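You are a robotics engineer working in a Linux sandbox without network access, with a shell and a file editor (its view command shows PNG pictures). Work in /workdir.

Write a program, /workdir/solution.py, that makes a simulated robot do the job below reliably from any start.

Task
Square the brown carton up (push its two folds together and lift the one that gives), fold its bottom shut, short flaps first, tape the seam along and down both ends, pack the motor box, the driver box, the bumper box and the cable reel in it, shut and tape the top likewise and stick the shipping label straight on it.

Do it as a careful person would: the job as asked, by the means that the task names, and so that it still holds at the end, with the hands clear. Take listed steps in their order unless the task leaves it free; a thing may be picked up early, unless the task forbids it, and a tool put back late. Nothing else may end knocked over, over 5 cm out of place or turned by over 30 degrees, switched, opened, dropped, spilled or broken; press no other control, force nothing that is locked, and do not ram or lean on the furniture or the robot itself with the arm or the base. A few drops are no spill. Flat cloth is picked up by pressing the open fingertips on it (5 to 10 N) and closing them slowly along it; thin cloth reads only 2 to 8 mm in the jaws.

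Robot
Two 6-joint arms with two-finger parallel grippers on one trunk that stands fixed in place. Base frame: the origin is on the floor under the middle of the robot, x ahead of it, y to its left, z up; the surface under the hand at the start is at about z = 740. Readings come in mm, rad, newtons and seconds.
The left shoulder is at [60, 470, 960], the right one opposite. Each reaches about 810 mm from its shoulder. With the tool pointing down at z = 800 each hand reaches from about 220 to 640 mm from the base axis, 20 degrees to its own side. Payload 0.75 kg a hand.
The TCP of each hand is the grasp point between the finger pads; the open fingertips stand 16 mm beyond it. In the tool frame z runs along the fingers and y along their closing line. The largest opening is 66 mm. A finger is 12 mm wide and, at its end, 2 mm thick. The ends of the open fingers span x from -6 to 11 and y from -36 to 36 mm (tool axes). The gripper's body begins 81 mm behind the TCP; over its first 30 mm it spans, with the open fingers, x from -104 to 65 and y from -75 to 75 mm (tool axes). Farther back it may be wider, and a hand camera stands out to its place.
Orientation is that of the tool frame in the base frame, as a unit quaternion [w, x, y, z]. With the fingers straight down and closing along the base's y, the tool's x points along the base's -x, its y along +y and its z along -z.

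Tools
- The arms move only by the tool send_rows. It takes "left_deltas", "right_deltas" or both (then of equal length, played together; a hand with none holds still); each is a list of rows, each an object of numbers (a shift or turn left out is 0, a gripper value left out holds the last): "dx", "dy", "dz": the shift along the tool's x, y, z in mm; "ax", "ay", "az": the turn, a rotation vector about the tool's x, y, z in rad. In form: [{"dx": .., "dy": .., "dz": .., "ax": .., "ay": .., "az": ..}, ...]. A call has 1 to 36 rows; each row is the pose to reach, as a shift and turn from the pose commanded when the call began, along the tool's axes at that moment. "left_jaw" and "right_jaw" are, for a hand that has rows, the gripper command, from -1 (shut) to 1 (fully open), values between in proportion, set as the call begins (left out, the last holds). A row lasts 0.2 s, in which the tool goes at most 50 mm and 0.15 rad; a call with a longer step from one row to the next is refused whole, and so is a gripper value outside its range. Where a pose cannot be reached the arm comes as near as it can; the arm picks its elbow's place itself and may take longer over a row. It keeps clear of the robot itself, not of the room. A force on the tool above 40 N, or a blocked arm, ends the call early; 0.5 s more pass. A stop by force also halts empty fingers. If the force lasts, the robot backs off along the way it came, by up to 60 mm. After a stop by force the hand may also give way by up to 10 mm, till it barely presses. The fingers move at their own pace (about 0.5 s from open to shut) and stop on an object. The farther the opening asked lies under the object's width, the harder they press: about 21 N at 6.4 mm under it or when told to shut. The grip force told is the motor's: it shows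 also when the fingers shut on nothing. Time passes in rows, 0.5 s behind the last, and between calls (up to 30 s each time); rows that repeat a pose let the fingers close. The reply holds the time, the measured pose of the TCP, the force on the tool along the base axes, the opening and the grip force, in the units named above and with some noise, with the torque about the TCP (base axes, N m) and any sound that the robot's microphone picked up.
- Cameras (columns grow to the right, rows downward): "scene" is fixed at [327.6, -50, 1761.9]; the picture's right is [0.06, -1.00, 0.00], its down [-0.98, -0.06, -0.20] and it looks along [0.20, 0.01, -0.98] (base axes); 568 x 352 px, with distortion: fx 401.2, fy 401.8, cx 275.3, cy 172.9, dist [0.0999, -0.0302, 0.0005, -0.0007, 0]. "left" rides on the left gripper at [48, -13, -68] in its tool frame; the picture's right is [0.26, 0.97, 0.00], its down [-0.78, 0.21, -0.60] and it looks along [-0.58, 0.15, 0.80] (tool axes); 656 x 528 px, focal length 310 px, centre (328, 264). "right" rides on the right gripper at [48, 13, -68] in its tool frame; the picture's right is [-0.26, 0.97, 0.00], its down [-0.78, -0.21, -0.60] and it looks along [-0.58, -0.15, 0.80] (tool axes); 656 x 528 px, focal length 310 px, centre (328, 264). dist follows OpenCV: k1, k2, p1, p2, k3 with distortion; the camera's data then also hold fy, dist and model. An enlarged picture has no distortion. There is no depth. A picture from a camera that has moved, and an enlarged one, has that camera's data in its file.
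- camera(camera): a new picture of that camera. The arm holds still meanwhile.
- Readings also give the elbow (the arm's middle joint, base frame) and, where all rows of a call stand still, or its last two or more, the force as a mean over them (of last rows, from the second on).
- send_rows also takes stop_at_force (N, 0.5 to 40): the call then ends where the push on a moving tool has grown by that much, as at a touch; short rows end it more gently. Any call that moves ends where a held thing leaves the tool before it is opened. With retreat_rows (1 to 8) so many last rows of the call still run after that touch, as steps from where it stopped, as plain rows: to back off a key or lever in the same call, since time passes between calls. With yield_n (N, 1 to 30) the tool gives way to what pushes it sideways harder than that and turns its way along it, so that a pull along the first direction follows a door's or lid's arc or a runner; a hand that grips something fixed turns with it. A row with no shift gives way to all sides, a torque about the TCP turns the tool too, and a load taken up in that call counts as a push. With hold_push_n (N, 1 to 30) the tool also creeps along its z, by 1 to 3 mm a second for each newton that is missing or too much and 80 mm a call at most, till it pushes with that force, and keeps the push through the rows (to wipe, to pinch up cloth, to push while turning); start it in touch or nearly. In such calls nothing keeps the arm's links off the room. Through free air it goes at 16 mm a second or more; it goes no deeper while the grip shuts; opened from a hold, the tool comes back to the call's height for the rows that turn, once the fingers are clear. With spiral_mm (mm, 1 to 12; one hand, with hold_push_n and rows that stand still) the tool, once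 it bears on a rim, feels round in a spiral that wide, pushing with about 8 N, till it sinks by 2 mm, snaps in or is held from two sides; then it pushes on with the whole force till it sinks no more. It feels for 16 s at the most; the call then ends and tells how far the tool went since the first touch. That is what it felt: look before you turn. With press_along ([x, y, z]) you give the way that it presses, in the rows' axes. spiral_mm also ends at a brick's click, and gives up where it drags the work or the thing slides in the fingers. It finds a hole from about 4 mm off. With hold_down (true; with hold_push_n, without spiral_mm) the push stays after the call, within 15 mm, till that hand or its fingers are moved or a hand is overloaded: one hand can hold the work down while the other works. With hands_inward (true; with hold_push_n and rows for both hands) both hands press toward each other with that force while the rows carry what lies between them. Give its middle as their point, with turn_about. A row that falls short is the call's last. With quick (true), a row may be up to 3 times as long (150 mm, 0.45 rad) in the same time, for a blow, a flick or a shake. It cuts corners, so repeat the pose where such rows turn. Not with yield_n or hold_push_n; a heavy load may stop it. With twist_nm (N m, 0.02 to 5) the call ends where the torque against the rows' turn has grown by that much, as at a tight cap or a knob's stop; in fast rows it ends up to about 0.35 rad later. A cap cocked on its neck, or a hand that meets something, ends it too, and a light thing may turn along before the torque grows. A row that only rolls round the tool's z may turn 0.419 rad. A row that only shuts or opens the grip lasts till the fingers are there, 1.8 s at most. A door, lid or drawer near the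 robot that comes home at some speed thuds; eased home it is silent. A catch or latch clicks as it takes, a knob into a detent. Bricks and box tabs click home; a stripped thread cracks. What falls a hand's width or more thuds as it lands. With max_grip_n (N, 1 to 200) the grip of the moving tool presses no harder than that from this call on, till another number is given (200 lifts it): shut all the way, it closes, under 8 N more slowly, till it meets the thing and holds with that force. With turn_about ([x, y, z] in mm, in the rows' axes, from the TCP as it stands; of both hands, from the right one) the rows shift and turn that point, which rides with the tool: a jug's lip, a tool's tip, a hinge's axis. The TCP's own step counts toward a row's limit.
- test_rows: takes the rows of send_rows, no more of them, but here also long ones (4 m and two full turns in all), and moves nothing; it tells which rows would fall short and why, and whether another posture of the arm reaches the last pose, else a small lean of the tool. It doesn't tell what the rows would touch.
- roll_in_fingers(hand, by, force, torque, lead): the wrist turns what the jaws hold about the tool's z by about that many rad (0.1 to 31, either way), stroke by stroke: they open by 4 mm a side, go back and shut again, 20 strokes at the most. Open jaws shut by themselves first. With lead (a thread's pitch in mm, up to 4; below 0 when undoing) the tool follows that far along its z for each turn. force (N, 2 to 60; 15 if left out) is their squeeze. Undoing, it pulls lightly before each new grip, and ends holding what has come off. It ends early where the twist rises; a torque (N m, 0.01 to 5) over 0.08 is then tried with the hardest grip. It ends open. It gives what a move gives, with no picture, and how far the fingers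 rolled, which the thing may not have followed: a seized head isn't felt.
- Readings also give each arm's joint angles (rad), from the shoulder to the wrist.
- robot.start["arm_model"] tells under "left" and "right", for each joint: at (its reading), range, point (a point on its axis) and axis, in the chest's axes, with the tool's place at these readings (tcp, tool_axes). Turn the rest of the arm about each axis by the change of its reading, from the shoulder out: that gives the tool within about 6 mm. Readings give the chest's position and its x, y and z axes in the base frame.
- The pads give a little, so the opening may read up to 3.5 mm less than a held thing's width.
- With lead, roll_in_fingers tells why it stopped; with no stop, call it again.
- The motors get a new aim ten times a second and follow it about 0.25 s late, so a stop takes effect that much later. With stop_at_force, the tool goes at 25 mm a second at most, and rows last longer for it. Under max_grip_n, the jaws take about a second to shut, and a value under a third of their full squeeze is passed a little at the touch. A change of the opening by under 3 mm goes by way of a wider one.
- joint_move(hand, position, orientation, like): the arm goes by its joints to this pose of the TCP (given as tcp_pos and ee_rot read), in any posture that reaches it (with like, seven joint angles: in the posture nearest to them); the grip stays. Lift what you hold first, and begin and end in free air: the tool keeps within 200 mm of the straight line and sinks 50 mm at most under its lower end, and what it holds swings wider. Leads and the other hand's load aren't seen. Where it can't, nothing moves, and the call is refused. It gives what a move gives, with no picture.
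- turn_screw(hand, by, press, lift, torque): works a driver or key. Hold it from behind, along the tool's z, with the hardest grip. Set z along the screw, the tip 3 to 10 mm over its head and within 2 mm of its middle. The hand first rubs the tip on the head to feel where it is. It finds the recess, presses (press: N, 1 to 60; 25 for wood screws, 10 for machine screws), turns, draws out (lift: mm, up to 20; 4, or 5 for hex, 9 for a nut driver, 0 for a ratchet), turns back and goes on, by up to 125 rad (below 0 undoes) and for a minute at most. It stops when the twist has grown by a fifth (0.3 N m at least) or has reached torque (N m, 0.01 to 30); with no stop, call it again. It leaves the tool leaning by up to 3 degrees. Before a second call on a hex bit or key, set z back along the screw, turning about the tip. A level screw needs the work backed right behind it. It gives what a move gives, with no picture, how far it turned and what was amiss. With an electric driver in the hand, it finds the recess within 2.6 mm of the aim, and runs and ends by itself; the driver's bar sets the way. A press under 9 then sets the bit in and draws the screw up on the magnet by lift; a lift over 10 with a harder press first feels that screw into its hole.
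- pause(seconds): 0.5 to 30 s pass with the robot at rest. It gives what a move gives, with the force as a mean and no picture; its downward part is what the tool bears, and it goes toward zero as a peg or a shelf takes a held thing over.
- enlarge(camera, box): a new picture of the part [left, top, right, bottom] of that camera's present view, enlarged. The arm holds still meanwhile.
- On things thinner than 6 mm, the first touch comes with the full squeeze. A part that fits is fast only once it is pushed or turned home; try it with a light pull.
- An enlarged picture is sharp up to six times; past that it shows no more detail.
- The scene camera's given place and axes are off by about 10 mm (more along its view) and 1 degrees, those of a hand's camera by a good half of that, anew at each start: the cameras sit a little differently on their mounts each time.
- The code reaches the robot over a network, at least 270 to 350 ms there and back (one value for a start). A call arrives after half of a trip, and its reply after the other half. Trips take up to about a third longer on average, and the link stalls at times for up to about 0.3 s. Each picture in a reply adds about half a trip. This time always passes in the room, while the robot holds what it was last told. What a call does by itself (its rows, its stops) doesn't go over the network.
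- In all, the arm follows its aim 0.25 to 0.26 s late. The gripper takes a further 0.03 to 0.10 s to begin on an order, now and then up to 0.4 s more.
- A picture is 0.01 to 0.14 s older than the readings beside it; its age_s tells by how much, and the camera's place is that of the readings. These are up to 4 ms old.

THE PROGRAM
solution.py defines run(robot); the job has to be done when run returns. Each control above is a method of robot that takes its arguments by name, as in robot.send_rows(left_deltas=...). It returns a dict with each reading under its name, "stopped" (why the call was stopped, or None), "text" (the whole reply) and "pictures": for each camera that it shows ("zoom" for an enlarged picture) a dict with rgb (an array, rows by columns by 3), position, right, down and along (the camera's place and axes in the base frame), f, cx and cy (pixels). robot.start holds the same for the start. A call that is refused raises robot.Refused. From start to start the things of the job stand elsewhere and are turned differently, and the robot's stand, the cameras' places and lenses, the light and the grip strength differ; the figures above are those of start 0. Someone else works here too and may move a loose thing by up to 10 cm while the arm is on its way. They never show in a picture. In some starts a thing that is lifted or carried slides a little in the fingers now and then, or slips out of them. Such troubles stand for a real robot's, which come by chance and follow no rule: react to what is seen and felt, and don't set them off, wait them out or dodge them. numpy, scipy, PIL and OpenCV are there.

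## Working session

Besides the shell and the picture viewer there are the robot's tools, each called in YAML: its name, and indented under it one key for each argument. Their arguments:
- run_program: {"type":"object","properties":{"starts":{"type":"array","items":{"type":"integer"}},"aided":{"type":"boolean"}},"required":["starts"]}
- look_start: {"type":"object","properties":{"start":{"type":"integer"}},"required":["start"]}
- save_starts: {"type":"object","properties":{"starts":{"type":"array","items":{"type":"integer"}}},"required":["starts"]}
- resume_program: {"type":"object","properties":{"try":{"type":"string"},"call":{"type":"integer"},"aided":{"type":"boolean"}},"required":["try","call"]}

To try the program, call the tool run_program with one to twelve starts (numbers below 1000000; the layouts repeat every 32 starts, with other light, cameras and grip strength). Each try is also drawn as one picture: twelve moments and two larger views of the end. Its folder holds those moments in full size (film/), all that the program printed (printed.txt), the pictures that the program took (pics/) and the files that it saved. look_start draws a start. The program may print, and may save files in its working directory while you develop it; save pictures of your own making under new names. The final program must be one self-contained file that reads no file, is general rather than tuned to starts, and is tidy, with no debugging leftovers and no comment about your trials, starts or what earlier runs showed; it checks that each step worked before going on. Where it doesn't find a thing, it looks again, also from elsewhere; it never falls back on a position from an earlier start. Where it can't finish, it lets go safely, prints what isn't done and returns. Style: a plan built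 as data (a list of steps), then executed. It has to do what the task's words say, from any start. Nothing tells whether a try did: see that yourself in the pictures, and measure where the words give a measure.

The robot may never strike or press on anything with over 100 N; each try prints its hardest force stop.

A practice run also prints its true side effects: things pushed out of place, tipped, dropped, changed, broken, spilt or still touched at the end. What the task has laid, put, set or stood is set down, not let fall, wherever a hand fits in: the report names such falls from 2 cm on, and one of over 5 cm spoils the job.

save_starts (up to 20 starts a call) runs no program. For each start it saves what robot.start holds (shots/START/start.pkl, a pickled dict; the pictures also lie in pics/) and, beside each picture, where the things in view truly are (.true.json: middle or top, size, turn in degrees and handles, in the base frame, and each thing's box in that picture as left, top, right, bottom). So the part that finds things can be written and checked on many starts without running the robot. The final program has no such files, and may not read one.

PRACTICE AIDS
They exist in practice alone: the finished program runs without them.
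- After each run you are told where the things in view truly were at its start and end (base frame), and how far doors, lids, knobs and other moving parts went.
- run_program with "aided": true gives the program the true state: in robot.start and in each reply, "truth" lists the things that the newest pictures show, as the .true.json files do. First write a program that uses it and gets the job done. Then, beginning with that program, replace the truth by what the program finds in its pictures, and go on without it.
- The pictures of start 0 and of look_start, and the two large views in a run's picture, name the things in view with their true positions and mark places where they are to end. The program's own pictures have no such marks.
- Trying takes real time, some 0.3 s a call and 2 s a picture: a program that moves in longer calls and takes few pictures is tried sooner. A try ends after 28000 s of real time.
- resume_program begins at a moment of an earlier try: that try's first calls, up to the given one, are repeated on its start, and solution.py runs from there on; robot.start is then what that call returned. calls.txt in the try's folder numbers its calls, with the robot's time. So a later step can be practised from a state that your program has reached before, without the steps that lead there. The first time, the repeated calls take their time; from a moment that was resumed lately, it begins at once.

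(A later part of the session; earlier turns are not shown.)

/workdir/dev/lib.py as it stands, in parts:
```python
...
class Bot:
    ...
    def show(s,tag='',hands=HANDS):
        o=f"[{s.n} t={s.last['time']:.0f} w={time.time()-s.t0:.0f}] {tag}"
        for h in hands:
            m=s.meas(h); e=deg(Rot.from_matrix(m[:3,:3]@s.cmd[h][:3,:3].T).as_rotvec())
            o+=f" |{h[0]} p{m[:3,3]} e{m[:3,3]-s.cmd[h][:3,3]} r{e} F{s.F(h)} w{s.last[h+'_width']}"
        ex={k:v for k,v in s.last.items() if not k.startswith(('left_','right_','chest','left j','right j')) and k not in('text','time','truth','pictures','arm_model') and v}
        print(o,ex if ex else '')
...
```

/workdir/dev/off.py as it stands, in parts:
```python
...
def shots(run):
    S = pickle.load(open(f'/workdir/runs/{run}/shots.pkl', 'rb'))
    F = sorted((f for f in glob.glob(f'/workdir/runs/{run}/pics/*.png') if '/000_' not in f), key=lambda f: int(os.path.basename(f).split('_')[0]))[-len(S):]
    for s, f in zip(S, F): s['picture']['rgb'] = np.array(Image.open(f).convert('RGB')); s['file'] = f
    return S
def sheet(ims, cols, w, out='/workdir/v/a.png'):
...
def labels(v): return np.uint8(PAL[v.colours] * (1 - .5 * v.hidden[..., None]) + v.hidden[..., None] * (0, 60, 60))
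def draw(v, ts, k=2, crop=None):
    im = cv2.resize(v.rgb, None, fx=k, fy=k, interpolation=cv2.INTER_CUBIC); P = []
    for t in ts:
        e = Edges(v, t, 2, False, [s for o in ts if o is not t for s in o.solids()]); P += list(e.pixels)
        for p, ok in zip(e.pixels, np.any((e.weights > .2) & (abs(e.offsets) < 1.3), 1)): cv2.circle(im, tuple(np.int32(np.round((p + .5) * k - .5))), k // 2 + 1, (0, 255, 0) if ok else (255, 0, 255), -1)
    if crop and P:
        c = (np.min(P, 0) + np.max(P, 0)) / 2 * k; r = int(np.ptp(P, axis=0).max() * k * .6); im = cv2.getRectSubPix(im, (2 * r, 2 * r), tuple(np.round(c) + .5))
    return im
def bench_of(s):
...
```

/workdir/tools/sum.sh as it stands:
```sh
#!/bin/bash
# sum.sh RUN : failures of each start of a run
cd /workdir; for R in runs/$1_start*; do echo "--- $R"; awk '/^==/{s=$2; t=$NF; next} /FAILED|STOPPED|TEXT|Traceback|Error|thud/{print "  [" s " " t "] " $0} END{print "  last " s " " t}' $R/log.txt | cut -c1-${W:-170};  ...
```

run_program:
  starts: [36,38,43,53,65,66,69,72,81,82]
  aided: true

```text
start 36: the program ran to its end; ended at 841 s after 345 calls; force stops 0; side effects: none; picture: runs/067_start36/film.png
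truly, at the start (base frame, mm): motor box middle [534.0, 266.0, 759.0], turned 73.0 degrees; brown carton inside top [478.0, -125.0, 818.0], turned -90.0 degrees; driver box middle [648.0, 217.0, 751.0], turned -110.0 degrees; bumper box middle [522.0, 163.0, 756.0], turned 138.0 degrees; cable reel middle [453.0, 265.0, 757.0], turned 107.0 degrees; shipping label middle [650.0, 100.0, 815.0], turned -90.0 degrees; brown carton front bottom flap middle [434.0, -125.0, 742.0], turned to 0.0 degrees (shut 90.0, open 0.0); brown carton back bottom flap middle [434.0, -275.0, 751.0], turned to 0.0 degrees (shut 90.0, open 0.0); brown carton left bottom flap middle [438.0, -90.0, 748.0], turned to 0.0 degrees (shut 90.0, open 0.0); brown carton back wall middle [520.0, -275.0, 751.0], turned to 178.0 degrees (shut 90.0, open 0.0); brown carton left wall middle [520.0, -90.0, 748.0], turned to 2.0 degrees (shut 90.0, open 0.0); brown carton front top flap middle [606.0, -125.0, 742.0], turned to 0.0 degrees (shut 90.0, open 0.0); brown carton left top flap middle [602.0, -90.0, 748.0], turned to 0.0 degrees (shut 90.0, open 0.0); brown carton back top flap middle [606.0, -275.0, 751.0], turned to 0.0 degrees (shut 90.0, open 0.0); red tape gun middle [554.0, -513.0, 769.0], turned 5.0 degrees
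truly, at the end (base frame, mm): brown carton middle [397.0, -177.0, 791.0], turned 137.0 degrees; motor box middle [482.0, -82.0, 762.0], turned 137.0 degrees; brown carton inside top [449.0, -121.0, 748.0], turned 137.0 degrees; driver box middle [540.0, -118.0, 783.0], turned -94.0 degrees; bumper box middle [444.0, -125.0, 760.0], turned 47.0 degrees; cable reel middle [469.0, -74.0, 798.0], turned -52.0 degrees; shipping label middle [650.0, 100.0, 815.0], turned -90.0 degrees
truly, parts that move: brown carton front bottom flap turns from 90 (shut) to 0 (open) degrees: 0 at the start, -0.1 to 90.3 on the way, 90.1 at the end; brown carton back bottom flap turns from 90 (shut) to 0 (open) degrees: 0 at the start, -3.3 to 90.4 on the way, 89.8 at the end; brown carton left bottom flap turns from 90 (shut) to 0 (open) degrees: 0 at the start, 0 to 149.5 on the way, 89.8 at the end; brown carton back wall turns from 90 (shut) to 0 (open) degrees: 178 at the start, 45 to 178 on the way, 92.2 at the end; brown carton left wall turns from 90 (shut) to 0 (open) degrees: 2 at the start, 2 to 135 on the way, 87.8 at the end; brown carton front top flap turns from 90 (shut) to 0 (open) degrees: 0 at the start, -0.8 to 2.8 on the way, 1.1 at the end; brown carton left top flap turns from 90 (shut) to 0 (open) degrees: 0 at the start, 0 to 0 on the way, 0 at the end; brown carton back top flap turns from 90 (shut) to 0 (open) degrees: 0 at the start, -1.7 to 3.2 on the way, 0.1 at the end

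start 38: the program ran to its end; ended at 843 s after 317 calls; force stops 0; side effects: none; picture: runs/067_start38/film.png
truly, at the start (base frame, mm): brown carton middle [392.0, -237.0, 742.0], turned -98.0 degrees; motor box middle [355.0, -3.0, 759.0], turned 9.0 degrees; brown carton inside top [350.0, -231.0, 818.0], turned -98.0 degrees; driver box middle [383.0, 123.0, 751.0], turned -131.0 degrees; bumper box middle [607.0, -77.0, 756.0], turned -29.0 degrees; cable reel middle [438.0, -67.0, 757.0], turned 155.0 degrees; shipping label middle [499.0, 78.0, 815.0], turned -87.0 degrees; brown carton back wall middle [372.0, -385.0, 751.0], turned to 178.0 degrees (shut 90.0, open 0.0); brown carton back top flap middle [458.0, -397.0, 751.0], turned to 0.0 degrees (shut 90.0, open 0.0); brown carton back bottom flap middle [287.0, -374.0, 751.0], turned to 0.0 degrees (shut 90.0, open 0.0); label feeder middle [525.0, 79.0, 777.0], turned -87.0 degrees; brown carton front top flap middle [477.0, -248.0, 742.0], turned to 0.0 degrees (shut 90.0, open 0.0); brown carton left wall middle [397.0, -202.0, 748.0], turned to 2.0 degrees (shut 90.0, open 0.0); brown carton front bottom flap middle [306.0, -225.0, 742.0], turned to 0.0 degrees (shut 90.0, open 0.0); brown carton left top flap middle [478.0, -213.0, 748.0], turned to 0.0 degrees (shut 90.0, open 0.0); brown carton left bottom flap middle [315.0, -191.0, 748.0], turned to 0.0 degrees (shut 90.0, open 0.0)
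truly, at the end (base frame, mm): brown carton middle [522.0, -236.0, 742.0], turned 11.0 degrees; motor box middle [407.0, 243.0, 759.0], turned -34.0 degrees; driver box middle [305.0, 241.0, 751.0], turned -179.0 degrees; bumper box middle [585.0, 203.0, 756.0], turned 107.0 degrees; cable reel middle [507.0, 243.0, 757.0], turned 125.0 degrees; shipping label middle [499.0, 78.0, 815.0], turned -87.0 degrees; red tape gun middle [407.0, -769.0, 769.0], turned 87.0 degrees; brown carton back bottom flap middle [546.0, -319.0, 893.0], turned to 3.8 degrees (shut 90.0, open 0.0); brown carton left bottom flap middle [462.0, -293.0, 817.0], turned to 89.9 degrees (shut 90.0, open 0.0); brown carton left wall middle [416.0, -257.0, 819.0], turned to 87.4 degrees (shut 90.0, open 0.0)
truly, parts that move: brown carton back wall turns from 90 (shut) to 0 (open) degrees: 178 at the start, 45 to 178 on the way, 92.6 at the end; brown carton back top flap turns from 90 (shut) to 0 (open) degrees: 0 at the start, -8.7 to 2.4 on the way, 1.3 at the end; brown carton back bottom flap turns from 90 (shut) to 0 (open) degrees: 0 at the start, -13.2 to 84.1 on the way, 3.8 at the end; brown carton front top flap turns from 90 (shut) to 0 (open) degrees: 0 at the start, -3.1 to 1.7 on the way, 1.1 at the end; brown carton left wall turns from 90 (shut) to 0 (open) degrees: 2 at the start, 2 to 135 on the way, 87.4 at the end; brown carton front bottom flap turns from 90 (shut) to 0 (open) degrees: 0 at the start, -0.1 to 38.3 on the way, 17.8 at the end; brown carton left top flap turns from 90 (shut) to 0 (open) degrees: 0 at the start, 0 to 0 on the way, 0 at the end; brown carton left bottom flap turns from 90 (shut) to 0 (open) degrees: 0 at the start, -0.3 to 149.9 on the way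, 89.9 at the end

start 43: the program ran to its end; ended at 1228 s after 450 calls; force stops 0; side effects: none; picture: runs/067_start43/film.png
truly, at the start (base frame, mm): brown carton middle [425.0, -64.0, 742.0], turned -60.0 degrees; motor box middle [305.0, 196.0, 759.0], turned -43.0 degrees; brown carton inside top [388.0, -85.0, 818.0], turned -60.0 degrees; driver box middle [467.0, 249.0, 751.0], turned -47.0 degrees; bumper box middle [317.0, 107.0, 756.0], turned 173.0 degrees; cable reel middle [596.0, 25.0, 757.0], turned 38.0 degrees; shipping label middle [581.0, 143.0, 815.0], turned -93.0 degrees; brown carton left bottom flap middle [336.0, -75.0, 748.0], turned to 0.0 degrees (shut 90.0, open 0.0); brown carton front bottom flap middle [350.0, -108.0, 742.0], turned to 0.0 degrees (shut 90.0, open 0.0); brown carton left wall middle [407.0, -34.0, 748.0], turned to 2.0 degrees (shut 90.0, open 0.0); brown carton back bottom flap middle [425.0, -237.0, 751.0], turned to 0.0 degrees (shut 90.0, open 0.0); brown carton left top flap middle [479.0, 7.0, 748.0], turned to 0.0 degrees (shut 90.0, open 0.0); brown carton back wall middle [500.0, -194.0, 751.0], turned to 178.0 degrees (shut 90.0, open 0.0); brown carton front top flap middle [500.0, -21.0, 742.0], turned to 0.0 degrees (shut 90.0, open 0.0); brown carton back top flap middle [574.0, -151.0, 751.0], turned to 0.0 degrees (shut 90.0, open 0.0); label feeder middle [607.0, 141.0, 777.0], turned -93.0 degrees
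truly, at the end (base frame, mm): brown carton middle [594.0, -59.0, 864.0], turned 118.0 degrees; motor box middle [305.0, 196.0, 759.0], turned -43.0 degrees; brown carton inside top [526.0, -95.0, 906.0], turned 118.0 degrees; driver box middle [467.0, 249.0, 751.0], turned -47.0 degrees; bumper box middle [294.0, 382.0, 756.0], turned -154.0 degrees; cable reel middle [338.0, 301.0, 757.0], turned 62.0 degrees; shipping label middle [581.0, 143.0, 815.0], turned -93.0 degrees; red tape gun middle [430.0, -457.0, 769.0], turned -9.0 degrees
truly, parts that move: brown carton left bottom flap turns from 90 (shut) to 0 (open) degrees: 0 at the start, 0 to 150.8 on the way, 90 at the end; brown carton front bottom flap turns from 90 (shut) to 0 (open) degrees: 0 at the start, -0.1 to 90.3 on the way, 90.3 at the end; brown carton left wall turns from 90 (shut) to 0 (open) degrees: 2 at the start, 2 to 135 on the way, 87.4 at the end; brown carton back bottom flap turns from 90 (shut) to 0 (open) degrees: 0 at the start, -5.8 to 90.3 on the way, 90.1 at the end; brown carton left top flap turns from 90 (shut) to 0 (open) degrees: 0 at the start, 0 to 0 on the way, 0 at the end; brown carton back wall turns from 90 (shut) to 0 (open) degrees: 178 at the start, 45 to 178 on the way, 92.6 at the end; brown carton front top flap turns from 90 (shut) to 0 (open) degrees: 0 at the start, 0 to 4.4 on the way, 1.8 at the end; brown carton back top flap turns from 90 (shut) to 0 (open) degrees: 0 at the start, -5 to 4.7 on the way, 1.8 at the end

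start 53: the program ran to its end; ended at 793 s after 299 calls; force stops 0; side effects: none; picture: runs/067_start53/film.png
truly, at the start (base frame, mm): brown carton middle [406.0, -153.0, 742.0], turned -61.0 degrees; motor box middle [339.0, 78.0, 759.0], turned -15.0 degrees; brown carton inside top [370.0, -174.0, 818.0], turned -61.0 degrees; driver box middle [386.0, 276.0, 751.0], turned 25.0 degrees; bumper box middle [614.0, -43.0, 756.0], turned 69.0 degrees; cable reel middle [448.0, 54.0, 757.0], turned 92.0 degrees; shipping label middle [646.0, 95.0, 815.0], turned -90.0 degrees; brown carton left bottom flap middle [317.0, -163.0, 748.0], turned to 0.0 degrees (shut 90.0, open 0.0); brown carton front bottom flap middle [331.0, -195.0, 742.0], turned to 0.0 degrees (shut 90.0, open 0.0); brown carton left wall middle [389.0, -122.0, 748.0], turned to 2.0 degrees (shut 90.0, open 0.0); brown carton back bottom flap middle [405.0, -326.0, 751.0], turned to 0.0 degrees (shut 90.0, open 0.0); brown carton back wall middle [480.0, -283.0, 751.0], turned to 178.0 degrees (shut 90.0, open 0.0); brown carton left top flap middle [461.0, -82.0, 748.0], turned to 0.0 degrees (shut 90.0, open 0.0); brown carton front top flap middle [481.0, -111.0, 742.0], turned to 0.0 degrees (shut 90.0, open 0.0); brown carton back top flap middle [555.0, -241.0, 751.0], turned to 0.0 degrees (shut 90.0, open 0.0); label feeder middle [672.0, 94.0, 777.0], turned -90.0 degrees
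truly, at the end (base frame, mm): brown carton middle [548.0, -133.0, 864.0], turned 75.0 degrees; motor box middle [479.0, 341.0, 759.0], turned -17.0 degrees; brown carton inside top [474.0, -113.0, 906.0], turned 75.0 degrees; driver box middle [386.0, 276.0, 751.0], turned 25.0 degrees; bumper box middle [559.0, 302.0, 756.0], turned -19.0 degrees; cable reel middle [480.0, 221.0, 757.0], turned 64.0 degrees; shipping label middle [646.0, 95.0, 815.0], turned -90.0 degrees; red tape gun middle [532.0, -522.0, 769.0], turned 32.0 degrees
truly, parts that move: brown carton left bottom flap turns from 90 (shut) to 0 (open) degrees: 0 at the start, 0 to 153.1 on the way, 89.1 at the end; brown carton front bottom flap turns from 90 (shut) to 0 (open) degrees: 0 at the start, -0.1 to 42.7 on the way, 16.2 at the end; brown carton left wall turns from 90 (shut) to 0 (open) degrees: 2 at the start, 2 to 135 on the way, 87.4 at the end; brown carton back bottom flap turns from 90 (shut) to 0 (open) degrees: 0 at the start, -5.3 to 83.5 on the way, 44.7 at the end; brown carton back wall turns from 90 (shut) to 0 (open) degrees: 178 at the start, 45 to 178 on the way, 92.6 at the end; brown carton left top flap turns from 90 (shut) to 0 (open) degrees: 0 at the start, 0 to 0 on the way, 0 at the end; brown carton front top flap turns from 90 (shut) to 0 (open) degrees: 0 at the start, -5.2 to 2 on the way, 1 at the end; brown carton back top flap turns from 90 (shut) to 0 (open) degrees: 0 at the start, -12.1 to 1.9 on the way, 1.3 at the end

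start 65: the program ran to its end; ended at 1054 s after 394 calls; force stops 0; side effects: none; picture: runs/067_start65/film.png
truly, at the start (base frame, mm): motor box middle [377.0, 185.0, 759.0], turned 93.0 degrees; brown carton inside top [364.0, -7.0, 818.0], turned -110.0 degrees; driver box middle [396.0, 359.0, 751.0], turned 94.0 degrees; bumper box middle [485.0, 225.0, 756.0], turned 64.0 degrees; cable reel middle [498.0, 357.0, 757.0], turned 57.0 degrees; shipping label middle [580.0, 177.0, 815.0], turned -97.0 degrees; brown carton front bottom flap middle [322.0, 8.0, 742.0], turned to 0.0 degrees (shut 90.0, open 0.0); brown carton left bottom flap middle [338.0, 40.0, 748.0], turned to 0.0 degrees (shut 90.0, open 0.0); brown carton left wall middle [415.0, 12.0, 748.0], turned to 2.0 degrees (shut 90.0, open 0.0); brown carton back bottom flap middle [272.0, -133.0, 751.0], turned to 0.0 degrees (shut 90.0, open 0.0); brown carton back wall middle [353.0, -162.0, 751.0], turned to 178.0 degrees (shut 90.0, open 0.0); brown carton left top flap middle [493.0, -16.0, 748.0], turned to 0.0 degrees (shut 90.0, open 0.0); brown carton front top flap middle [485.0, -50.0, 742.0], turned to 0.0 degrees (shut 90.0, open 0.0); brown carton back top flap middle [435.0, -191.0, 751.0], turned to 0.0 degrees (shut 90.0, open 0.0); label feeder middle [606.0, 174.0, 777.0], turned -97.0 degrees
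truly, at the end (base frame, mm): brown carton middle [526.0, 38.0, 864.0], turned 92.0 degrees; motor box middle [303.0, 442.0, 759.0], turned 172.0 degrees; brown carton inside top [450.0, 35.0, 906.0], turned 92.0 degrees; driver box middle [396.0, 359.0, 751.0], turned 94.0 degrees; bumper box middle [485.0, 225.0, 756.0], turned 64.0 degrees; cable reel middle [498.0, 357.0, 757.0], turned 57.0 degrees; shipping label middle [580.0, 177.0, 815.0], turned -97.0 degrees; red tape gun middle [498.0, -439.0, 769.0], turned -17.0 degrees
truly, parts that move: brown carton front bottom flap turns from 90 (shut) to 0 (open) degrees: 0 at the start, -0.1 to 91 on the way, 85.9 at the end; brown carton left bottom flap turns from 90 (shut) to 0 (open) degrees: 0 at the start, 0 to 151.6 on the way, 91.8 at the end; brown carton left wall turns from 90 (shut) to 0 (open) degrees: 2 at the start, 2 to 135 on the way, 87.4 at the end; brown carton back bottom flap turns from 90 (shut) to 0 (open) degrees: 0 at the start, -3.2 to 90.4 on the way, 42.5 at the end; brown carton back wall turns from 90 (shut) to 0 (open) degrees: 178 at the start, 45 to 178 on the way, 92.2 at the end; brown carton left top flap turns from 90 (shut) to 0 (open) degrees: 0 at the start, 0 to 0 on the way, -0 at the end; brown carton front top flap turns from 90 (shut) to 0 (open) degrees: 0 at the start, -3.9 to 3.6 on the way, 2.4 at the end; brown carton back top flap turns from 90 (shut) to 0 (open) degrees: 0 at the start, -2 to 3.2 on the way, 1.9 at the end

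start 66: the program ran to its end; ended at 578 s after 223 calls; force stops 0; side effects: none; picture: runs/067_start66/film.png
truly, at the start (base frame, mm): motor box middle [413.0, 206.0, 759.0], turned -50.0 degrees; brown carton inside top [374.0, -244.0, 818.0], turned -61.0 degrees; driver box middle [300.0, 109.0, 751.0], turned -112.0 degrees; bumper box middle [439.0, 39.0, 756.0], turned 113.0 degrees; cable reel middle [584.0, 179.0, 757.0], turned -144.0 degrees; shipping label middle [548.0, 19.0, 815.0], turned -91.0 degrees; brown carton front bottom flap middle [335.0, -265.0, 742.0], turned to 0.0 degrees (shut 90.0, open 0.0); brown carton left bottom flap middle [322.0, -233.0, 748.0], turned to 0.0 degrees (shut 90.0, open 0.0); brown carton back bottom flap middle [409.0, -396.0, 751.0], turned to 0.0 degrees (shut 90.0, open 0.0); brown carton left wall middle [393.0, -193.0, 748.0], turned to 2.0 degrees (shut 90.0, open 0.0); brown carton back wall middle [484.0, -354.0, 751.0], turned to 178.0 degrees (shut 90.0, open 0.0); brown carton front top flap middle [486.0, -181.0, 742.0], turned to 0.0 degrees (shut 90.0, open 0.0); brown carton left top flap middle [465.0, -152.0, 748.0], turned to 0.0 degrees (shut 90.0, open 0.0); brown carton back top flap middle [559.0, -312.0, 751.0], turned to 0.0 degrees (shut 90.0, open 0.0); red tape gun middle [527.0, -559.0, 769.0], turned -1.0 degrees; label feeder middle [574.0, 19.0, 777.0], turned -91.0 degrees
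truly, at the end (base frame, mm): brown carton middle [545.0, -96.0, 864.0], turned 125.0 degrees; motor box middle [414.0, 276.0, 759.0], turned -42.0 degrees; brown carton inside top [482.0, -140.0, 906.0], turned 125.0 degrees; driver box middle [295.0, 285.0, 751.0], turned -174.0 degrees; bumper box middle [499.0, 247.0, 756.0], turned -116.0 degrees; cable reel middle [584.0, 179.0, 757.0], turned -144.0 degrees; shipping label middle [548.0, 19.0, 815.0], turned -91.0 degrees; red tape gun middle [526.0, -557.0, 769.0], turned 0.0 degrees
truly, parts that move: brown carton front bottom flap turns from 90 (shut) to 0 (open) degrees: 0 at the start, -0.1 to 90.4 on the way, 53.3 at the end; brown carton left bottom flap turns from 90 (shut) to 0 (open) degrees: 0 at the start, 0 to 150.2 on the way, 90.3 at the end; brown carton back bottom flap turns from 90 (shut) to 0 (open) degrees: 0 at the start, -4.2 to 90.4 on the way, 53.2 at the end; brown carton left wall turns from 90 (shut) to 0 (open) degrees: 2 at the start, 2 to 135 on the way, 87.6 at the end; brown carton back wall turns from 90 (shut) to 0 (open) degrees: 178 at the start, 45 to 178 on the way, 92.4 at the end; brown carton front top flap turns from 90 (shut) to 0 (open) degrees: 0 at the start, -0.2 to 2 on the way, 1.7 at the end; brown carton left top flap turns from 90 (shut) to 0 (open) degrees: 0 at the start, 0 to 0 on the way, 0 at the end; brown carton back top flap turns from 90 (shut) to 0 (open) degrees: 0 at the start, -1 to 3.8 on the way, -1 at the end

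start 69: the program ran to its end; ended at 388 s after 167 calls; force stops 0; side effects: none; picture: runs/067_start69/film.png
truly, at the start (base frame, mm): brown carton middle [347.0, -153.0, 742.0], turned -76.0 degrees; motor box middle [419.0, 31.0, 759.0], turned -95.0 degrees; brown carton inside top [306.0, -163.0, 818.0], turned -76.0 degrees; driver box middle [330.0, 297.0, 751.0], turned -77.0 degrees; bumper box middle [384.0, 185.0, 756.0], turned 125.0 degrees; cable reel middle [288.0, 116.0, 757.0], turned 158.0 degrees; shipping label middle [542.0, 85.0, 815.0], turned -79.0 degrees; brown carton back top flap middle [467.0, -278.0, 751.0], turned to 0.0 degrees (shut 90.0, open 0.0); brown carton back wall middle [383.0, -298.0, 751.0], turned to 178.0 degrees (shut 90.0, open 0.0); brown carton front top flap middle [431.0, -132.0, 742.0], turned to 0.0 degrees (shut 90.0, open 0.0); brown carton left top flap middle [419.0, -99.0, 748.0], turned to 0.0 degrees (shut 90.0, open 0.0); brown carton left wall middle [339.0, -119.0, 748.0], turned to 2.0 degrees (shut 90.0, open 0.0); brown carton back bottom flap middle [300.0, -319.0, 751.0], turned to 0.0 degrees (shut 90.0, open 0.0); brown carton front bottom flap middle [264.0, -174.0, 742.0], turned to 0.0 degrees (shut 90.0, open 0.0); brown carton left bottom flap middle [259.0, -139.0, 748.0], turned to 0.0 degrees (shut 90.0, open 0.0); leaflet middle [732.0, -263.0, 873.0], turned -92.0 degrees
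truly, at the end (base frame, mm): brown carton middle [498.0, -76.0, 864.0], turned 139.0 degrees; motor box middle [416.0, 246.0, 759.0], turned -32.0 degrees; brown carton inside top [447.0, -133.0, 906.0], turned 139.0 degrees; driver box middle [330.0, 297.0, 751.0], turned -77.0 degrees; bumper box middle [297.0, 184.0, 756.0], turned 175.0 degrees; cable reel middle [416.0, 346.0, 757.0], turned 143.0 degrees; shipping label middle [542.0, 85.0, 815.0], turned -79.0 degrees; red tape gun middle [436.0, -547.0, 769.0], turned -16.0 degrees; brown carton back bottom flap middle [392.0, -186.0, 950.0], turned to 0.3 degrees (shut 90.0, open 0.0)
truly, parts that move: brown carton back top flap turns from 90 (shut) to 0 (open) degrees: 0 at the start, 0 to 1.1 on the way, 0.3 at the end; brown carton back wall turns from 90 (shut) to 0 (open) degrees: 178 at the start, 45 to 178 on the way, 92.5 at the end; brown carton front top flap turns from 90 (shut) to 0 (open) degrees: 0 at the start, 0 to 1.6 on the way, 1.3 at the end; brown carton left top flap turns from 90 (shut) to 0 (open) degrees: 0 at the start, 0 to 0 on the way, -0 at the end; brown carton left wall turns from 90 (shut) to 0 (open) degrees: 2 at the start, 2 to 135 on the way, 87.5 at the end; brown carton back bottom flap turns from 90 (shut) to 0 (open) degrees: 0 at the start, -3.6 to 0.3 on the way, 0.3 at the end; brown carton front bottom flap turns from 90 (shut) to 0 (open) degrees: 0 at the start, -0.1 to 0.3 on the way, 0.1 at the end; brown carton left bottom flap turns from 90 (shut) to 0 (open) degrees: 0 at the start, 0 to 150.6 on the way, 91 at the end

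start 72: the program ran to its end; ended at 264 s after 121 calls; force stops 0; side effects: none; picture: runs/067_start72/film.png
truly, at the start (base frame, mm): motor box middle [452.0, 314.0, 759.0], turned 30.0 degrees; brown carton inside top [455.0, -96.0, 818.0], turned -122.0 degrees; driver box middle [400.0, 147.0, 751.0], turned -37.0 degrees; bumper box middle [491.0, 192.0, 756.0], turned 97.0 degrees; cable reel middle [627.0, 237.0, 757.0], turned 167.0 degrees; shipping label middle [572.0, 118.0, 815.0], turned -88.0 degrees; brown carton back bottom flap middle [338.0, -200.0, 751.0], turned to 0.0 degrees (shut 90.0, open 0.0); brown carton front bottom flap middle [418.0, -73.0, 742.0], turned to 0.0 degrees (shut 90.0, open 0.0); brown carton back wall middle [411.0, -246.0, 751.0], turned to 178.0 degrees (shut 90.0, open 0.0); brown carton left bottom flap middle [440.0, -45.0, 748.0], turned to 0.0 degrees (shut 90.0, open 0.0); brown carton left wall middle [509.0, -89.0, 748.0], turned to 2.0 degrees (shut 90.0, open 0.0); label feeder middle [598.0, 119.0, 777.0], turned -88.0 degrees; brown carton back top flap middle [484.0, -292.0, 751.0], turned to 0.0 degrees (shut 90.0, open 0.0); brown carton front top flap middle [564.0, -164.0, 742.0], turned to 0.0 degrees (shut 90.0, open 0.0); brown carton left top flap middle [579.0, -133.0, 748.0], turned to 0.0 degrees (shut 90.0, open 0.0); red tape gun middle [511.0, -405.0, 769.0], turned 11.0 degrees
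truly, at the end (base frame, mm): brown carton middle [505.0, -58.0, 864.0], turned 138.0 degrees; motor box middle [452.0, 314.0, 759.0], turned 30.0 degrees; brown carton inside top [453.0, -115.0, 906.0], turned 138.0 degrees; driver box middle [338.0, 381.0, 751.0], turned 27.0 degrees; bumper box middle [491.0, 192.0, 756.0], turned 97.0 degrees; cable reel middle [627.0, 237.0, 757.0], turned 167.0 degrees; shipping label middle [572.0, 118.0, 815.0], turned -88.0 degrees
truly, parts that move: brown carton back bottom flap turns from 90 (shut) to 0 (open) degrees: 0 at the start, -3.3 to 0 on the way, -0.1 at the end; brown carton front bottom flap turns from 90 (shut) to 0 (open) degrees: 0 at the start, -0.1 to 0.3 on the way, 0.1 at the end; brown carton back wall turns from 90 (shut) to 0 (open) degrees: 178 at the start, 45 to 178 on the way, 91.4 at the end; brown carton left bottom flap turns from 90 (shut) to 0 (open) degrees: 0 at the start, 0 to 0.4 on the way, 0.4 at the end; brown carton left wall turns from 90 (shut) to 0 (open) degrees: 2 at the start, 2 to 135 on the way, 88.6 at the end; brown carton back top flap turns from 90 (shut) to 0 (open) degrees: 0 at the start, 0 to 0 on the way, 0 at the end; brown carton front top flap turns from 90 (shut) to 0 (open) degrees: 0 at the start, 0 to 1.2 on the way, 1.2 at the end; brown carton left top flap turns from 90 (shut) to 0 (open) degrees: 0 at the start, 0 to 0 on the way, 0 at the end

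start 81: the program ran to its end; ended at 614 s after 236 calls; force stops 0; side effects: none; picture: runs/067_start81/film.png
truly, at the start (base frame, mm): brown carton middle [436.0, -45.0, 742.0], turned -107.0 degrees; motor box middle [353.0, 147.0, 759.0], turned 111.0 degrees; brown carton inside top [395.0, -33.0, 818.0], turned -107.0 degrees; driver box middle [357.0, 241.0, 751.0], turned -12.0 degrees; bumper box middle [454.0, 151.0, 756.0], turned -95.0 degrees; cable reel middle [411.0, 404.0, 757.0], turned -97.0 degrees; shipping label middle [550.0, 284.0, 815.0], turned -113.0 degrees; label feeder middle [574.0, 274.0, 777.0], turned -113.0 degrees; brown carton back bottom flap middle [309.0, -164.0, 751.0], turned to 0.0 degrees (shut 90.0, open 0.0); brown carton front bottom flap middle [353.0, -20.0, 742.0], turned to 0.0 degrees (shut 90.0, open 0.0); brown carton left bottom flap middle [367.0, 12.0, 748.0], turned to 0.0 degrees (shut 90.0, open 0.0); brown carton back wall middle [392.0, -189.0, 751.0], turned to 178.0 degrees (shut 90.0, open 0.0); brown carton left wall middle [446.0, -12.0, 748.0], turned to 2.0 degrees (shut 90.0, open 0.0); brown carton back top flap middle [474.0, -214.0, 751.0], turned to 0.0 degrees (shut 90.0, open 0.0); brown carton front top flap middle [518.0, -71.0, 742.0], turned to 0.0 degrees (shut 90.0, open 0.0); brown carton left top flap middle [525.0, -36.0, 748.0], turned to 0.0 degrees (shut 90.0, open 0.0)
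truly, at the end (base frame, mm): brown carton middle [495.0, -64.0, 864.0], turned 137.0 degrees; motor box middle [300.0, 438.0, 759.0], turned 172.0 degrees; brown carton inside top [443.0, -121.0, 906.0], turned 137.0 degrees; driver box middle [357.0, 241.0, 751.0], turned -12.0 degrees; bumper box middle [299.0, 338.0, 756.0], turned -164.0 degrees; cable reel middle [411.0, 404.0, 757.0], turned -97.0 degrees; shipping label middle [550.0, 284.0, 815.0], turned -113.0 degrees; red tape gun middle [409.0, -459.0, 769.0], turned 6.0 degrees
truly, parts that move: brown carton back bottom flap turns from 90 (shut) to 0 (open) degrees: 0 at the start, -4.4 to 90.3 on the way, 52.3 at the end; brown carton front bottom flap turns from 90 (shut) to 0 (open) degrees: 0 at the start, -0.1 to 90.3 on the way, 52.3 at the end; brown carton left bottom flap turns from 90 (shut) to 0 (open) degrees: 0 at the start, 0 to 150.7 on the way, 90.9 at the end; brown carton back wall turns from 90 (shut) to 0 (open) degrees: 178 at the start, 45 to 178 on the way, 92.6 at the end; brown carton left wall turns from 90 (shut) to 0 (open) degrees: 2 at the start, 2 to 135 on the way, 87.4 at the end; brown carton back top flap turns from 90 (shut) to 0 (open) degrees: 0 at the start, -0.2 to 2.2 on the way, 2.1 at the end; brown carton front top flap turns from 90 (shut) to 0 (open) degrees: 0 at the start, -0.8 to 2 on the way, -0.8 at the end; brown carton left top flap turns from 90 (shut) to 0 (open) degrees: 0 at the start, 0 to 0 on the way, -0 at the end

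start 82: the program ran to its end; ended at 736 s after 294 calls; force stops 0; side effects: none; picture: runs/067_start82/film.png
truly, at the start (base frame, mm): brown carton middle [355.0, -120.0, 742.0], turned -87.0 degrees; motor box middle [412.0, 231.0, 759.0], turned 98.0 degrees; brown carton inside top [313.0, -123.0, 818.0], turned -87.0 degrees; driver box middle [322.0, 254.0, 751.0], turned 73.0 degrees; bumper box middle [315.0, 65.0, 756.0], turned -49.0 degrees; cable reel middle [457.0, 355.0, 757.0], turned 58.0 degrees; shipping label middle [562.0, 135.0, 815.0], turned -87.0 degrees; brown carton left wall middle [353.0, -85.0, 748.0], turned to 2.0 degrees (shut 90.0, open 0.0); brown carton left bottom flap middle [271.0, -90.0, 748.0], turned to 0.0 degrees (shut 90.0, open 0.0); brown carton front bottom flap middle [269.0, -125.0, 742.0], turned to 0.0 degrees (shut 90.0, open 0.0); brown carton left top flap middle [436.0, -81.0, 748.0], turned to 0.0 degrees (shut 90.0, open 0.0); brown carton front top flap middle [441.0, -115.0, 742.0], turned to 0.0 degrees (shut 90.0, open 0.0); brown carton back wall middle [364.0, -270.0, 751.0], turned to 178.0 degrees (shut 90.0, open 0.0); brown carton back bottom flap middle [278.0, -275.0, 751.0], turned to 0.0 degrees (shut 90.0, open 0.0); brown carton back top flap middle [450.0, -265.0, 751.0], turned to 0.0 degrees (shut 90.0, open 0.0); label feeder middle [588.0, 137.0, 777.0], turned -87.0 degrees
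truly, at the end (base frame, mm): brown carton middle [576.0, -45.0, 864.0], turned 102.0 degrees; motor box middle [412.0, 231.0, 759.0], turned 98.0 degrees; driver box middle [322.0, 254.0, 751.0], turned 73.0 degrees; bumper box middle [295.0, 382.0, 756.0], turned 25.0 degrees; cable reel middle [457.0, 355.0, 757.0], turned 58.0 degrees; shipping label middle [562.0, 135.0, 815.0], turned -87.0 degrees; red tape gun middle [436.0, -510.0, 769.0], turned 6.0 degrees
truly, parts that move: brown carton left wall turns from 90 (shut) to 0 (open) degrees: 2 at the start, 2 to 135 on the way, 92.2 at the end; brown carton left bottom flap turns from 90 (shut) to 0 (open) degrees: 0 at the start, 0 to 151.8 on the way, 90.9 at the end; brown carton front bottom flap turns from 90 (shut) to 0 (open) degrees: 0 at the start, -0.1 to 90.4 on the way, 67.9 at the end; brown carton left top flap turns from 90 (shut) to 0 (open) degrees: 0 at the start, 0 to 0.2 on the way, 0.2 at the end; brown carton front top flap turns from 90 (shut) to 0 (open) degrees: 0 at the start, -0.7 to 4.1 on the way, 1.9 at the end; brown carton back wall turns from 90 (shut) to 0 (open) degrees: 178 at the start, 45 to 178 on the way, 87.8 at the end; brown carton back bottom flap turns from 90 (shut) to 0 (open) degrees: 0 at the start, -4 to 90.4 on the way, 53.3 at the end; brown carton back top flap turns from 90 (shut) to 0 (open) degrees: 0 at the start, -0.5 to 2.8 on the way, -0.5 at the end
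```

```bash
cd /workdir; sort -n /tmp/dry.txt | grep -v ']] $' | cut -c1-320; tools/sum.sh 067 | grep -v "held thing"
```

```text
0 t=850 n=255 [[444, -110, -43], [444, 46, -56]] jump l[-1.   0.1 -0.5]@stick_label:513 -2.1
3 t=819 n=248 [[444, -110, -43], [402, 10, -62]] l.fing-feeder0@set_down:101 0.29
11 t=841 n=250 [[444, -110, -43], [408, 22, -59]] l.fing-feeder0@pick:85 1.3
13 t=807 n=247 [[444, -110, -43], [438, 46, -56]] jump l[-0.9  0.  -0.7]@stick_label:513 -1.1
23 t=831 n=254 [[444, -110, -43], [408, 22, -59]] l.fing-feeder0@pick:80 1; l.fing-feeder0@pick:81 1
26 t=803 n=246 [[444, -122, -42], [408, 22, -59]] l.fing-feeder0@pick:85 0.27
31 t=806 n=247 [[444, -128, -42], [378, -8, -66]] l.fing-feeder0@pick:80 0.73; l.fing-feeder0@pick:85 0.9
--- runs/067_start36
  [6 t=239] FAILED the short flap does not stay down
  [6 t=287] FAILED the short flap does not stay down
  [16 t=700] FAILED the carton does not stand on its spot
  [16 t=740] FAILED the carton does not stand on its spot
  [16 t=791]    TEXT 330 shift:1465 right hand out of reach, approached as far as the arm can: row 10 (row 10: joint 2 at its end (1 is at the shoulder); short by 6.0 mm 
  [16 t=791]    TEXT 331 shift:1465 right hand out of reach, approached as far as the arm can: row 2 (row 2: joint 2 at its end (1 is at the shoulder); short by 7.0 mm an
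  [16 t=791] FAILED the carton does not stand on its spot
  last 16 t=791
--- runs/067_start38
  [1 t=46] FAILED the driver box is not where it should be
  [9 t=482] FAILED the brown carton is nowhere to be seen
  [9 t=551]    STOPPED 248 lay_tape:1595 stopped in row 6 (left hand): the arm was blocked; the commanded pose is now the measured one
  [9 t=551] FAILED a move was stopped: stopped in row 6 (left hand): the arm was blocked; the commanded pose is now the measured one
  [9 t=673] FAILED the brown carton is nowhere to be seen
  [9 t=759] FAILED the brown carton is nowhere to be seen
  [9 t=759]    HEARD 311 thud
  last 9 t=759
--- runs/067_start43
  [2 t=145] FAILED the flat carton has not come along
  [9 t=398] FAILED the tape has gaps
  [9 t=641] FAILED the tape has gaps
  [9 t=910] FAILED the brown carton is nowhere to be seen
  [9 t=1143] FAILED the brown carton is nowhere to be seen
  last 9 t=1143
--- runs/067_start53
  [2 t=195] FAILED the flat carton has not come along
  [9 t=450]    STOPPED 203 lay_tape:1589 stopped in row 5 (right hand): the arm was blocked; the commanded pose is now the measured one
  [9 t=450] FAILED a move was stopped: stopped in row 5 (right hand): the arm was blocked; the commanded pose is now the measured one
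  [9 t=539] FAILED the brown carton is nowhere to be seen
  [9 t=623] FAILED the brown carton is nowhere to be seen
  [9 t=707] FAILED the brown carton is nowhere to be seen
  last 9 t=707
--- runs/067_start65
  [6 t=218] FAILED the short flap does not stay down
  [9 t=357] FAILED the carton has been moved
  [9 t=469] FAILED the carton has been moved
  [9 t=525] FAILED the tape has gaps
  [9 t=783] FAILED the tape has gaps
  last 9 t=783
--- runs/067_start66
  [1 t=57] FAILED the motor box is not where it should be
  [1 t=111] FAILED the motor box is not where it should be
  [2 t=166] FAILED the flat carton has not come along
  [3 t=221] FAILED the fingers have missed the lower flap
  [9 t=455] FAILED the carton has been moved
  last 9 t=455
--- runs/067_start69
  [1 t=44] FAILED the motor box is not where it should be
  [5 t=251] FAILED the short flap does not stay down
  [6 t=332] FAILED the carton has been moved
  [6 t=351] FAILED the carton has been moved
  [6 t=370] FAILED the carton has been moved
  last 6 t=370
--- runs/067_start72
  [5 t=178] FAILED the carton has been moved
  [5 t=195] FAILED the carton has been moved
  [5 t=212] FAILED the carton has been moved
  [5 t=230] FAILED the carton has been moved
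  [5 t=247] FAILED the carton has been moved
  last 5 t=247
--- runs/067_start81
  [5 t=200] FAILED the short flap does not stay down
  [5 t=248] FAILED the short flap does not stay down
  [9 t=440] FAILED the carton has been moved
  [9 t=486] FAILED the carton has been moved
  [9 t=550] FAILED the carton has been moved
  last 9 t=550
--- runs/067_start82
  [6 t=212] FAILED the short flap does not stay down
  [6 t=260] FAILED the short flap does not stay down
  [6 t=307] FAILED the short flap does not stay down
  [6 t=354] FAILED the short flap does not stay down
  [9 t=486] FAILED the tape has gaps
  last 9 t=486
```

```bash
cd /workdir; for s in 36 65 66 69 72 81 82; do echo "-- $s"; grep -B2 "FAILED.*\(stay down\|been moved\|not where\)" runs/067_start$s/log.txt | grep -v "^--\|FAILED" | sed 's/ n=.*//; s/brown carton//; s/z\[[^]]*\]//' | paste - - | tr -s ' ' | cut -c1-175 | head -4; done
```

```text
-- 36
 PIC 44	 SEEN scene 0.60 [455,-114,864] h-43 [93,91,0,50,0,0,0,0,0]
 PIC 47	 SEEN scene 0.64 [455,-111,864] h-42 [93,91,0,55,0,0,0,0,0]
-- 65
 PIC 42	 SEEN scene 0.52 [445,-109,864] h-43 [93,92,0,-5,0,0,0,0,0]
 PIC 56	 SEEN scene 0.73 [487,-92,864] h-63 [93,90,54,90,53,0,0,0,0] ERR [-1.9,-4.9,-0.0] 0.4deg true [88,92,53,92,53,-99,-99,0,-99]
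 PIC 60	 SEEN scene 0.72 [487,-92,864] h-63 [93,90,54,90,53,0,0,0,0] ERR [-2.0,-5.1,-0.0] 0.4deg true [88,92,53,92,53,-99,-99,0,-99]
-- 66
 PIC 29	 SEEN left 0.00 motor box [419,194,759] ERR [4.7,-81.6,0.0] yaw -6 tilt 0
 PIC 33	 SEEN left 0.00 motor box [419,273,759] ERR [5.0,-3.4,0.0] yaw 5 tilt 0
 PIC 68	 SEEN scene 0.74 [479,-140,864] h-55 [93,90,54,90,53,0,0,0,0] ERR [-1.9,-1.8,-0.0] 0.3deg true [88,90,53,92,53,-99,-99,0,-99]
-- 69
 PIC 31	 SEEN left 0.00 motor box [421,21,759] ERR [42.1,-52.6,0.0] yaw -0 tilt 0
 PIC 47	 SEEN scene 0.58 [444,-134,864] h-44 [92,1,0,0,0,0,0,0,0]
 PIC 52	 SEEN scene 0.00 [444,-137,864] h-44 [92,90,0,0,0,0,0,0,0] ERR [-1.0,-6.0,-0.0] 2.0deg true [88,91,0,0,0,-99,0,0,1]
 PIC 54	 SEEN scene 0.00 [444,-137,864] h-44 [92,90,0,0,0,0,0,0,0] ERR [-0.9,-6.2,-0.0] 2.1deg true [88,91,0,0,0,-99,0,0,1]
-- 72
 PIC 38	 SEEN scene 0.00 [452,-116,864] h-42 [94,0,0,0,0,0,0,0,0] ERR [0.2,-3.1,0.0] 0.0deg true [89,0,0,0,0,0,0,-99,1]
 PIC 40	 SEEN scene 0.00 [454,-118,864] h-43 [94,0,0,0,0,0,0,0,0] ERR [1.7,-4.6,-0.0] 0.5deg true [89,0,0,0,0,0,-99,-99,1]
 PIC 42	 SEEN scene 0.00 [451,-115,864] h-42 [94,0,0,0,0,0,0,0,0] ERR [-0.8,-2.1,-0.0] 0.3deg true [89,0,0,0,0,0,-99,-99,1]
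 PIC 44	 SEEN scene 0.00 [451,-116,864] h-42 [94,0,0,0,0,0,0,0,0] ERR [-0.8,-2.2,-0.0] 0.3deg true [89,0,0,0,0,0,-99,-99,1]
-- 81
 PIC 41	 SEEN scene 0.70 [447,-125,864] h-44 [93,36,0,0,0,0,0,0,0]
 PIC 44	 SEEN scene 0.67 [450,-129,864] h-43 [93,39,0,0,0,0,0,0,0]
 PIC 59	 SEEN scene 0.66 [450,-121,864] h-42 [93,92,53,88,53,0,0,0,0] ERR [9.1,-2.1,-0.0] 0.5deg true [87,91,52,90,52,-99,-99,0,-99]
 PIC 63	 SEEN scene 0.66 [449,-121,864] h-42 [93,92,52,88,52,0,0,0,0] ERR [8.9,-2.0,-0.0] 0.4deg true [87,91,52,90,52,-99,-99,0,-99]
-- 82
 PIC 42	 SEEN scene 0.59 [417,-128,864] h-46 [92,87,0,-4,0,0,0,0,0]
 PIC 45	 SEEN scene 0.62 [418,-124,864] h-45 [92,87,0,-6,0,0,0,0,0]
 PIC 48	 SEEN scene 0.60 [418,-121,864] h-45 [92,87,0,-6,0,0,0,0,0]
 PIC 51	 SEEN scene 0.63 [420,-117,864] h-45 [92,87,0,-4,0,0,0,0,0]
```

```bash
cd /workdir && cat > tools/show.py <<'E'
# show.py cols width run:pic[l] ...   (l = labels) with the fit as stored after the picture
exec(open('/workdir/dev/off.py').read())
ims=[]; C={}
for a in sys.argv[3:]:
    r,k=a.split(':'); r=sorted(glob.glob(f'/workdir/runs/{os.environ.get("N","*")}_start{r}'))[-1].split('/')[-1]
    if r not in C: C[r]=shots(r)
    n=int(k.rstrip('lp')); b,v=bench_of(C[r][n-1])
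    if k[-1]=='l': ims.append(labels(v))
    elif k[-1]=='p': ims.append(v.rgb)
    else: ims.append(draw(v,b.things,1))
sheet(ims,int(sys.argv[1]),int(sys.argv[2]))
E
python3 tools/show.py 4 420 36:44p 65:42p 81:41p 82:42p 72:38 72:38l 66:33 66:33l 69:47p 69:47l 81:58p 81:59
```

```text
(no output)
```

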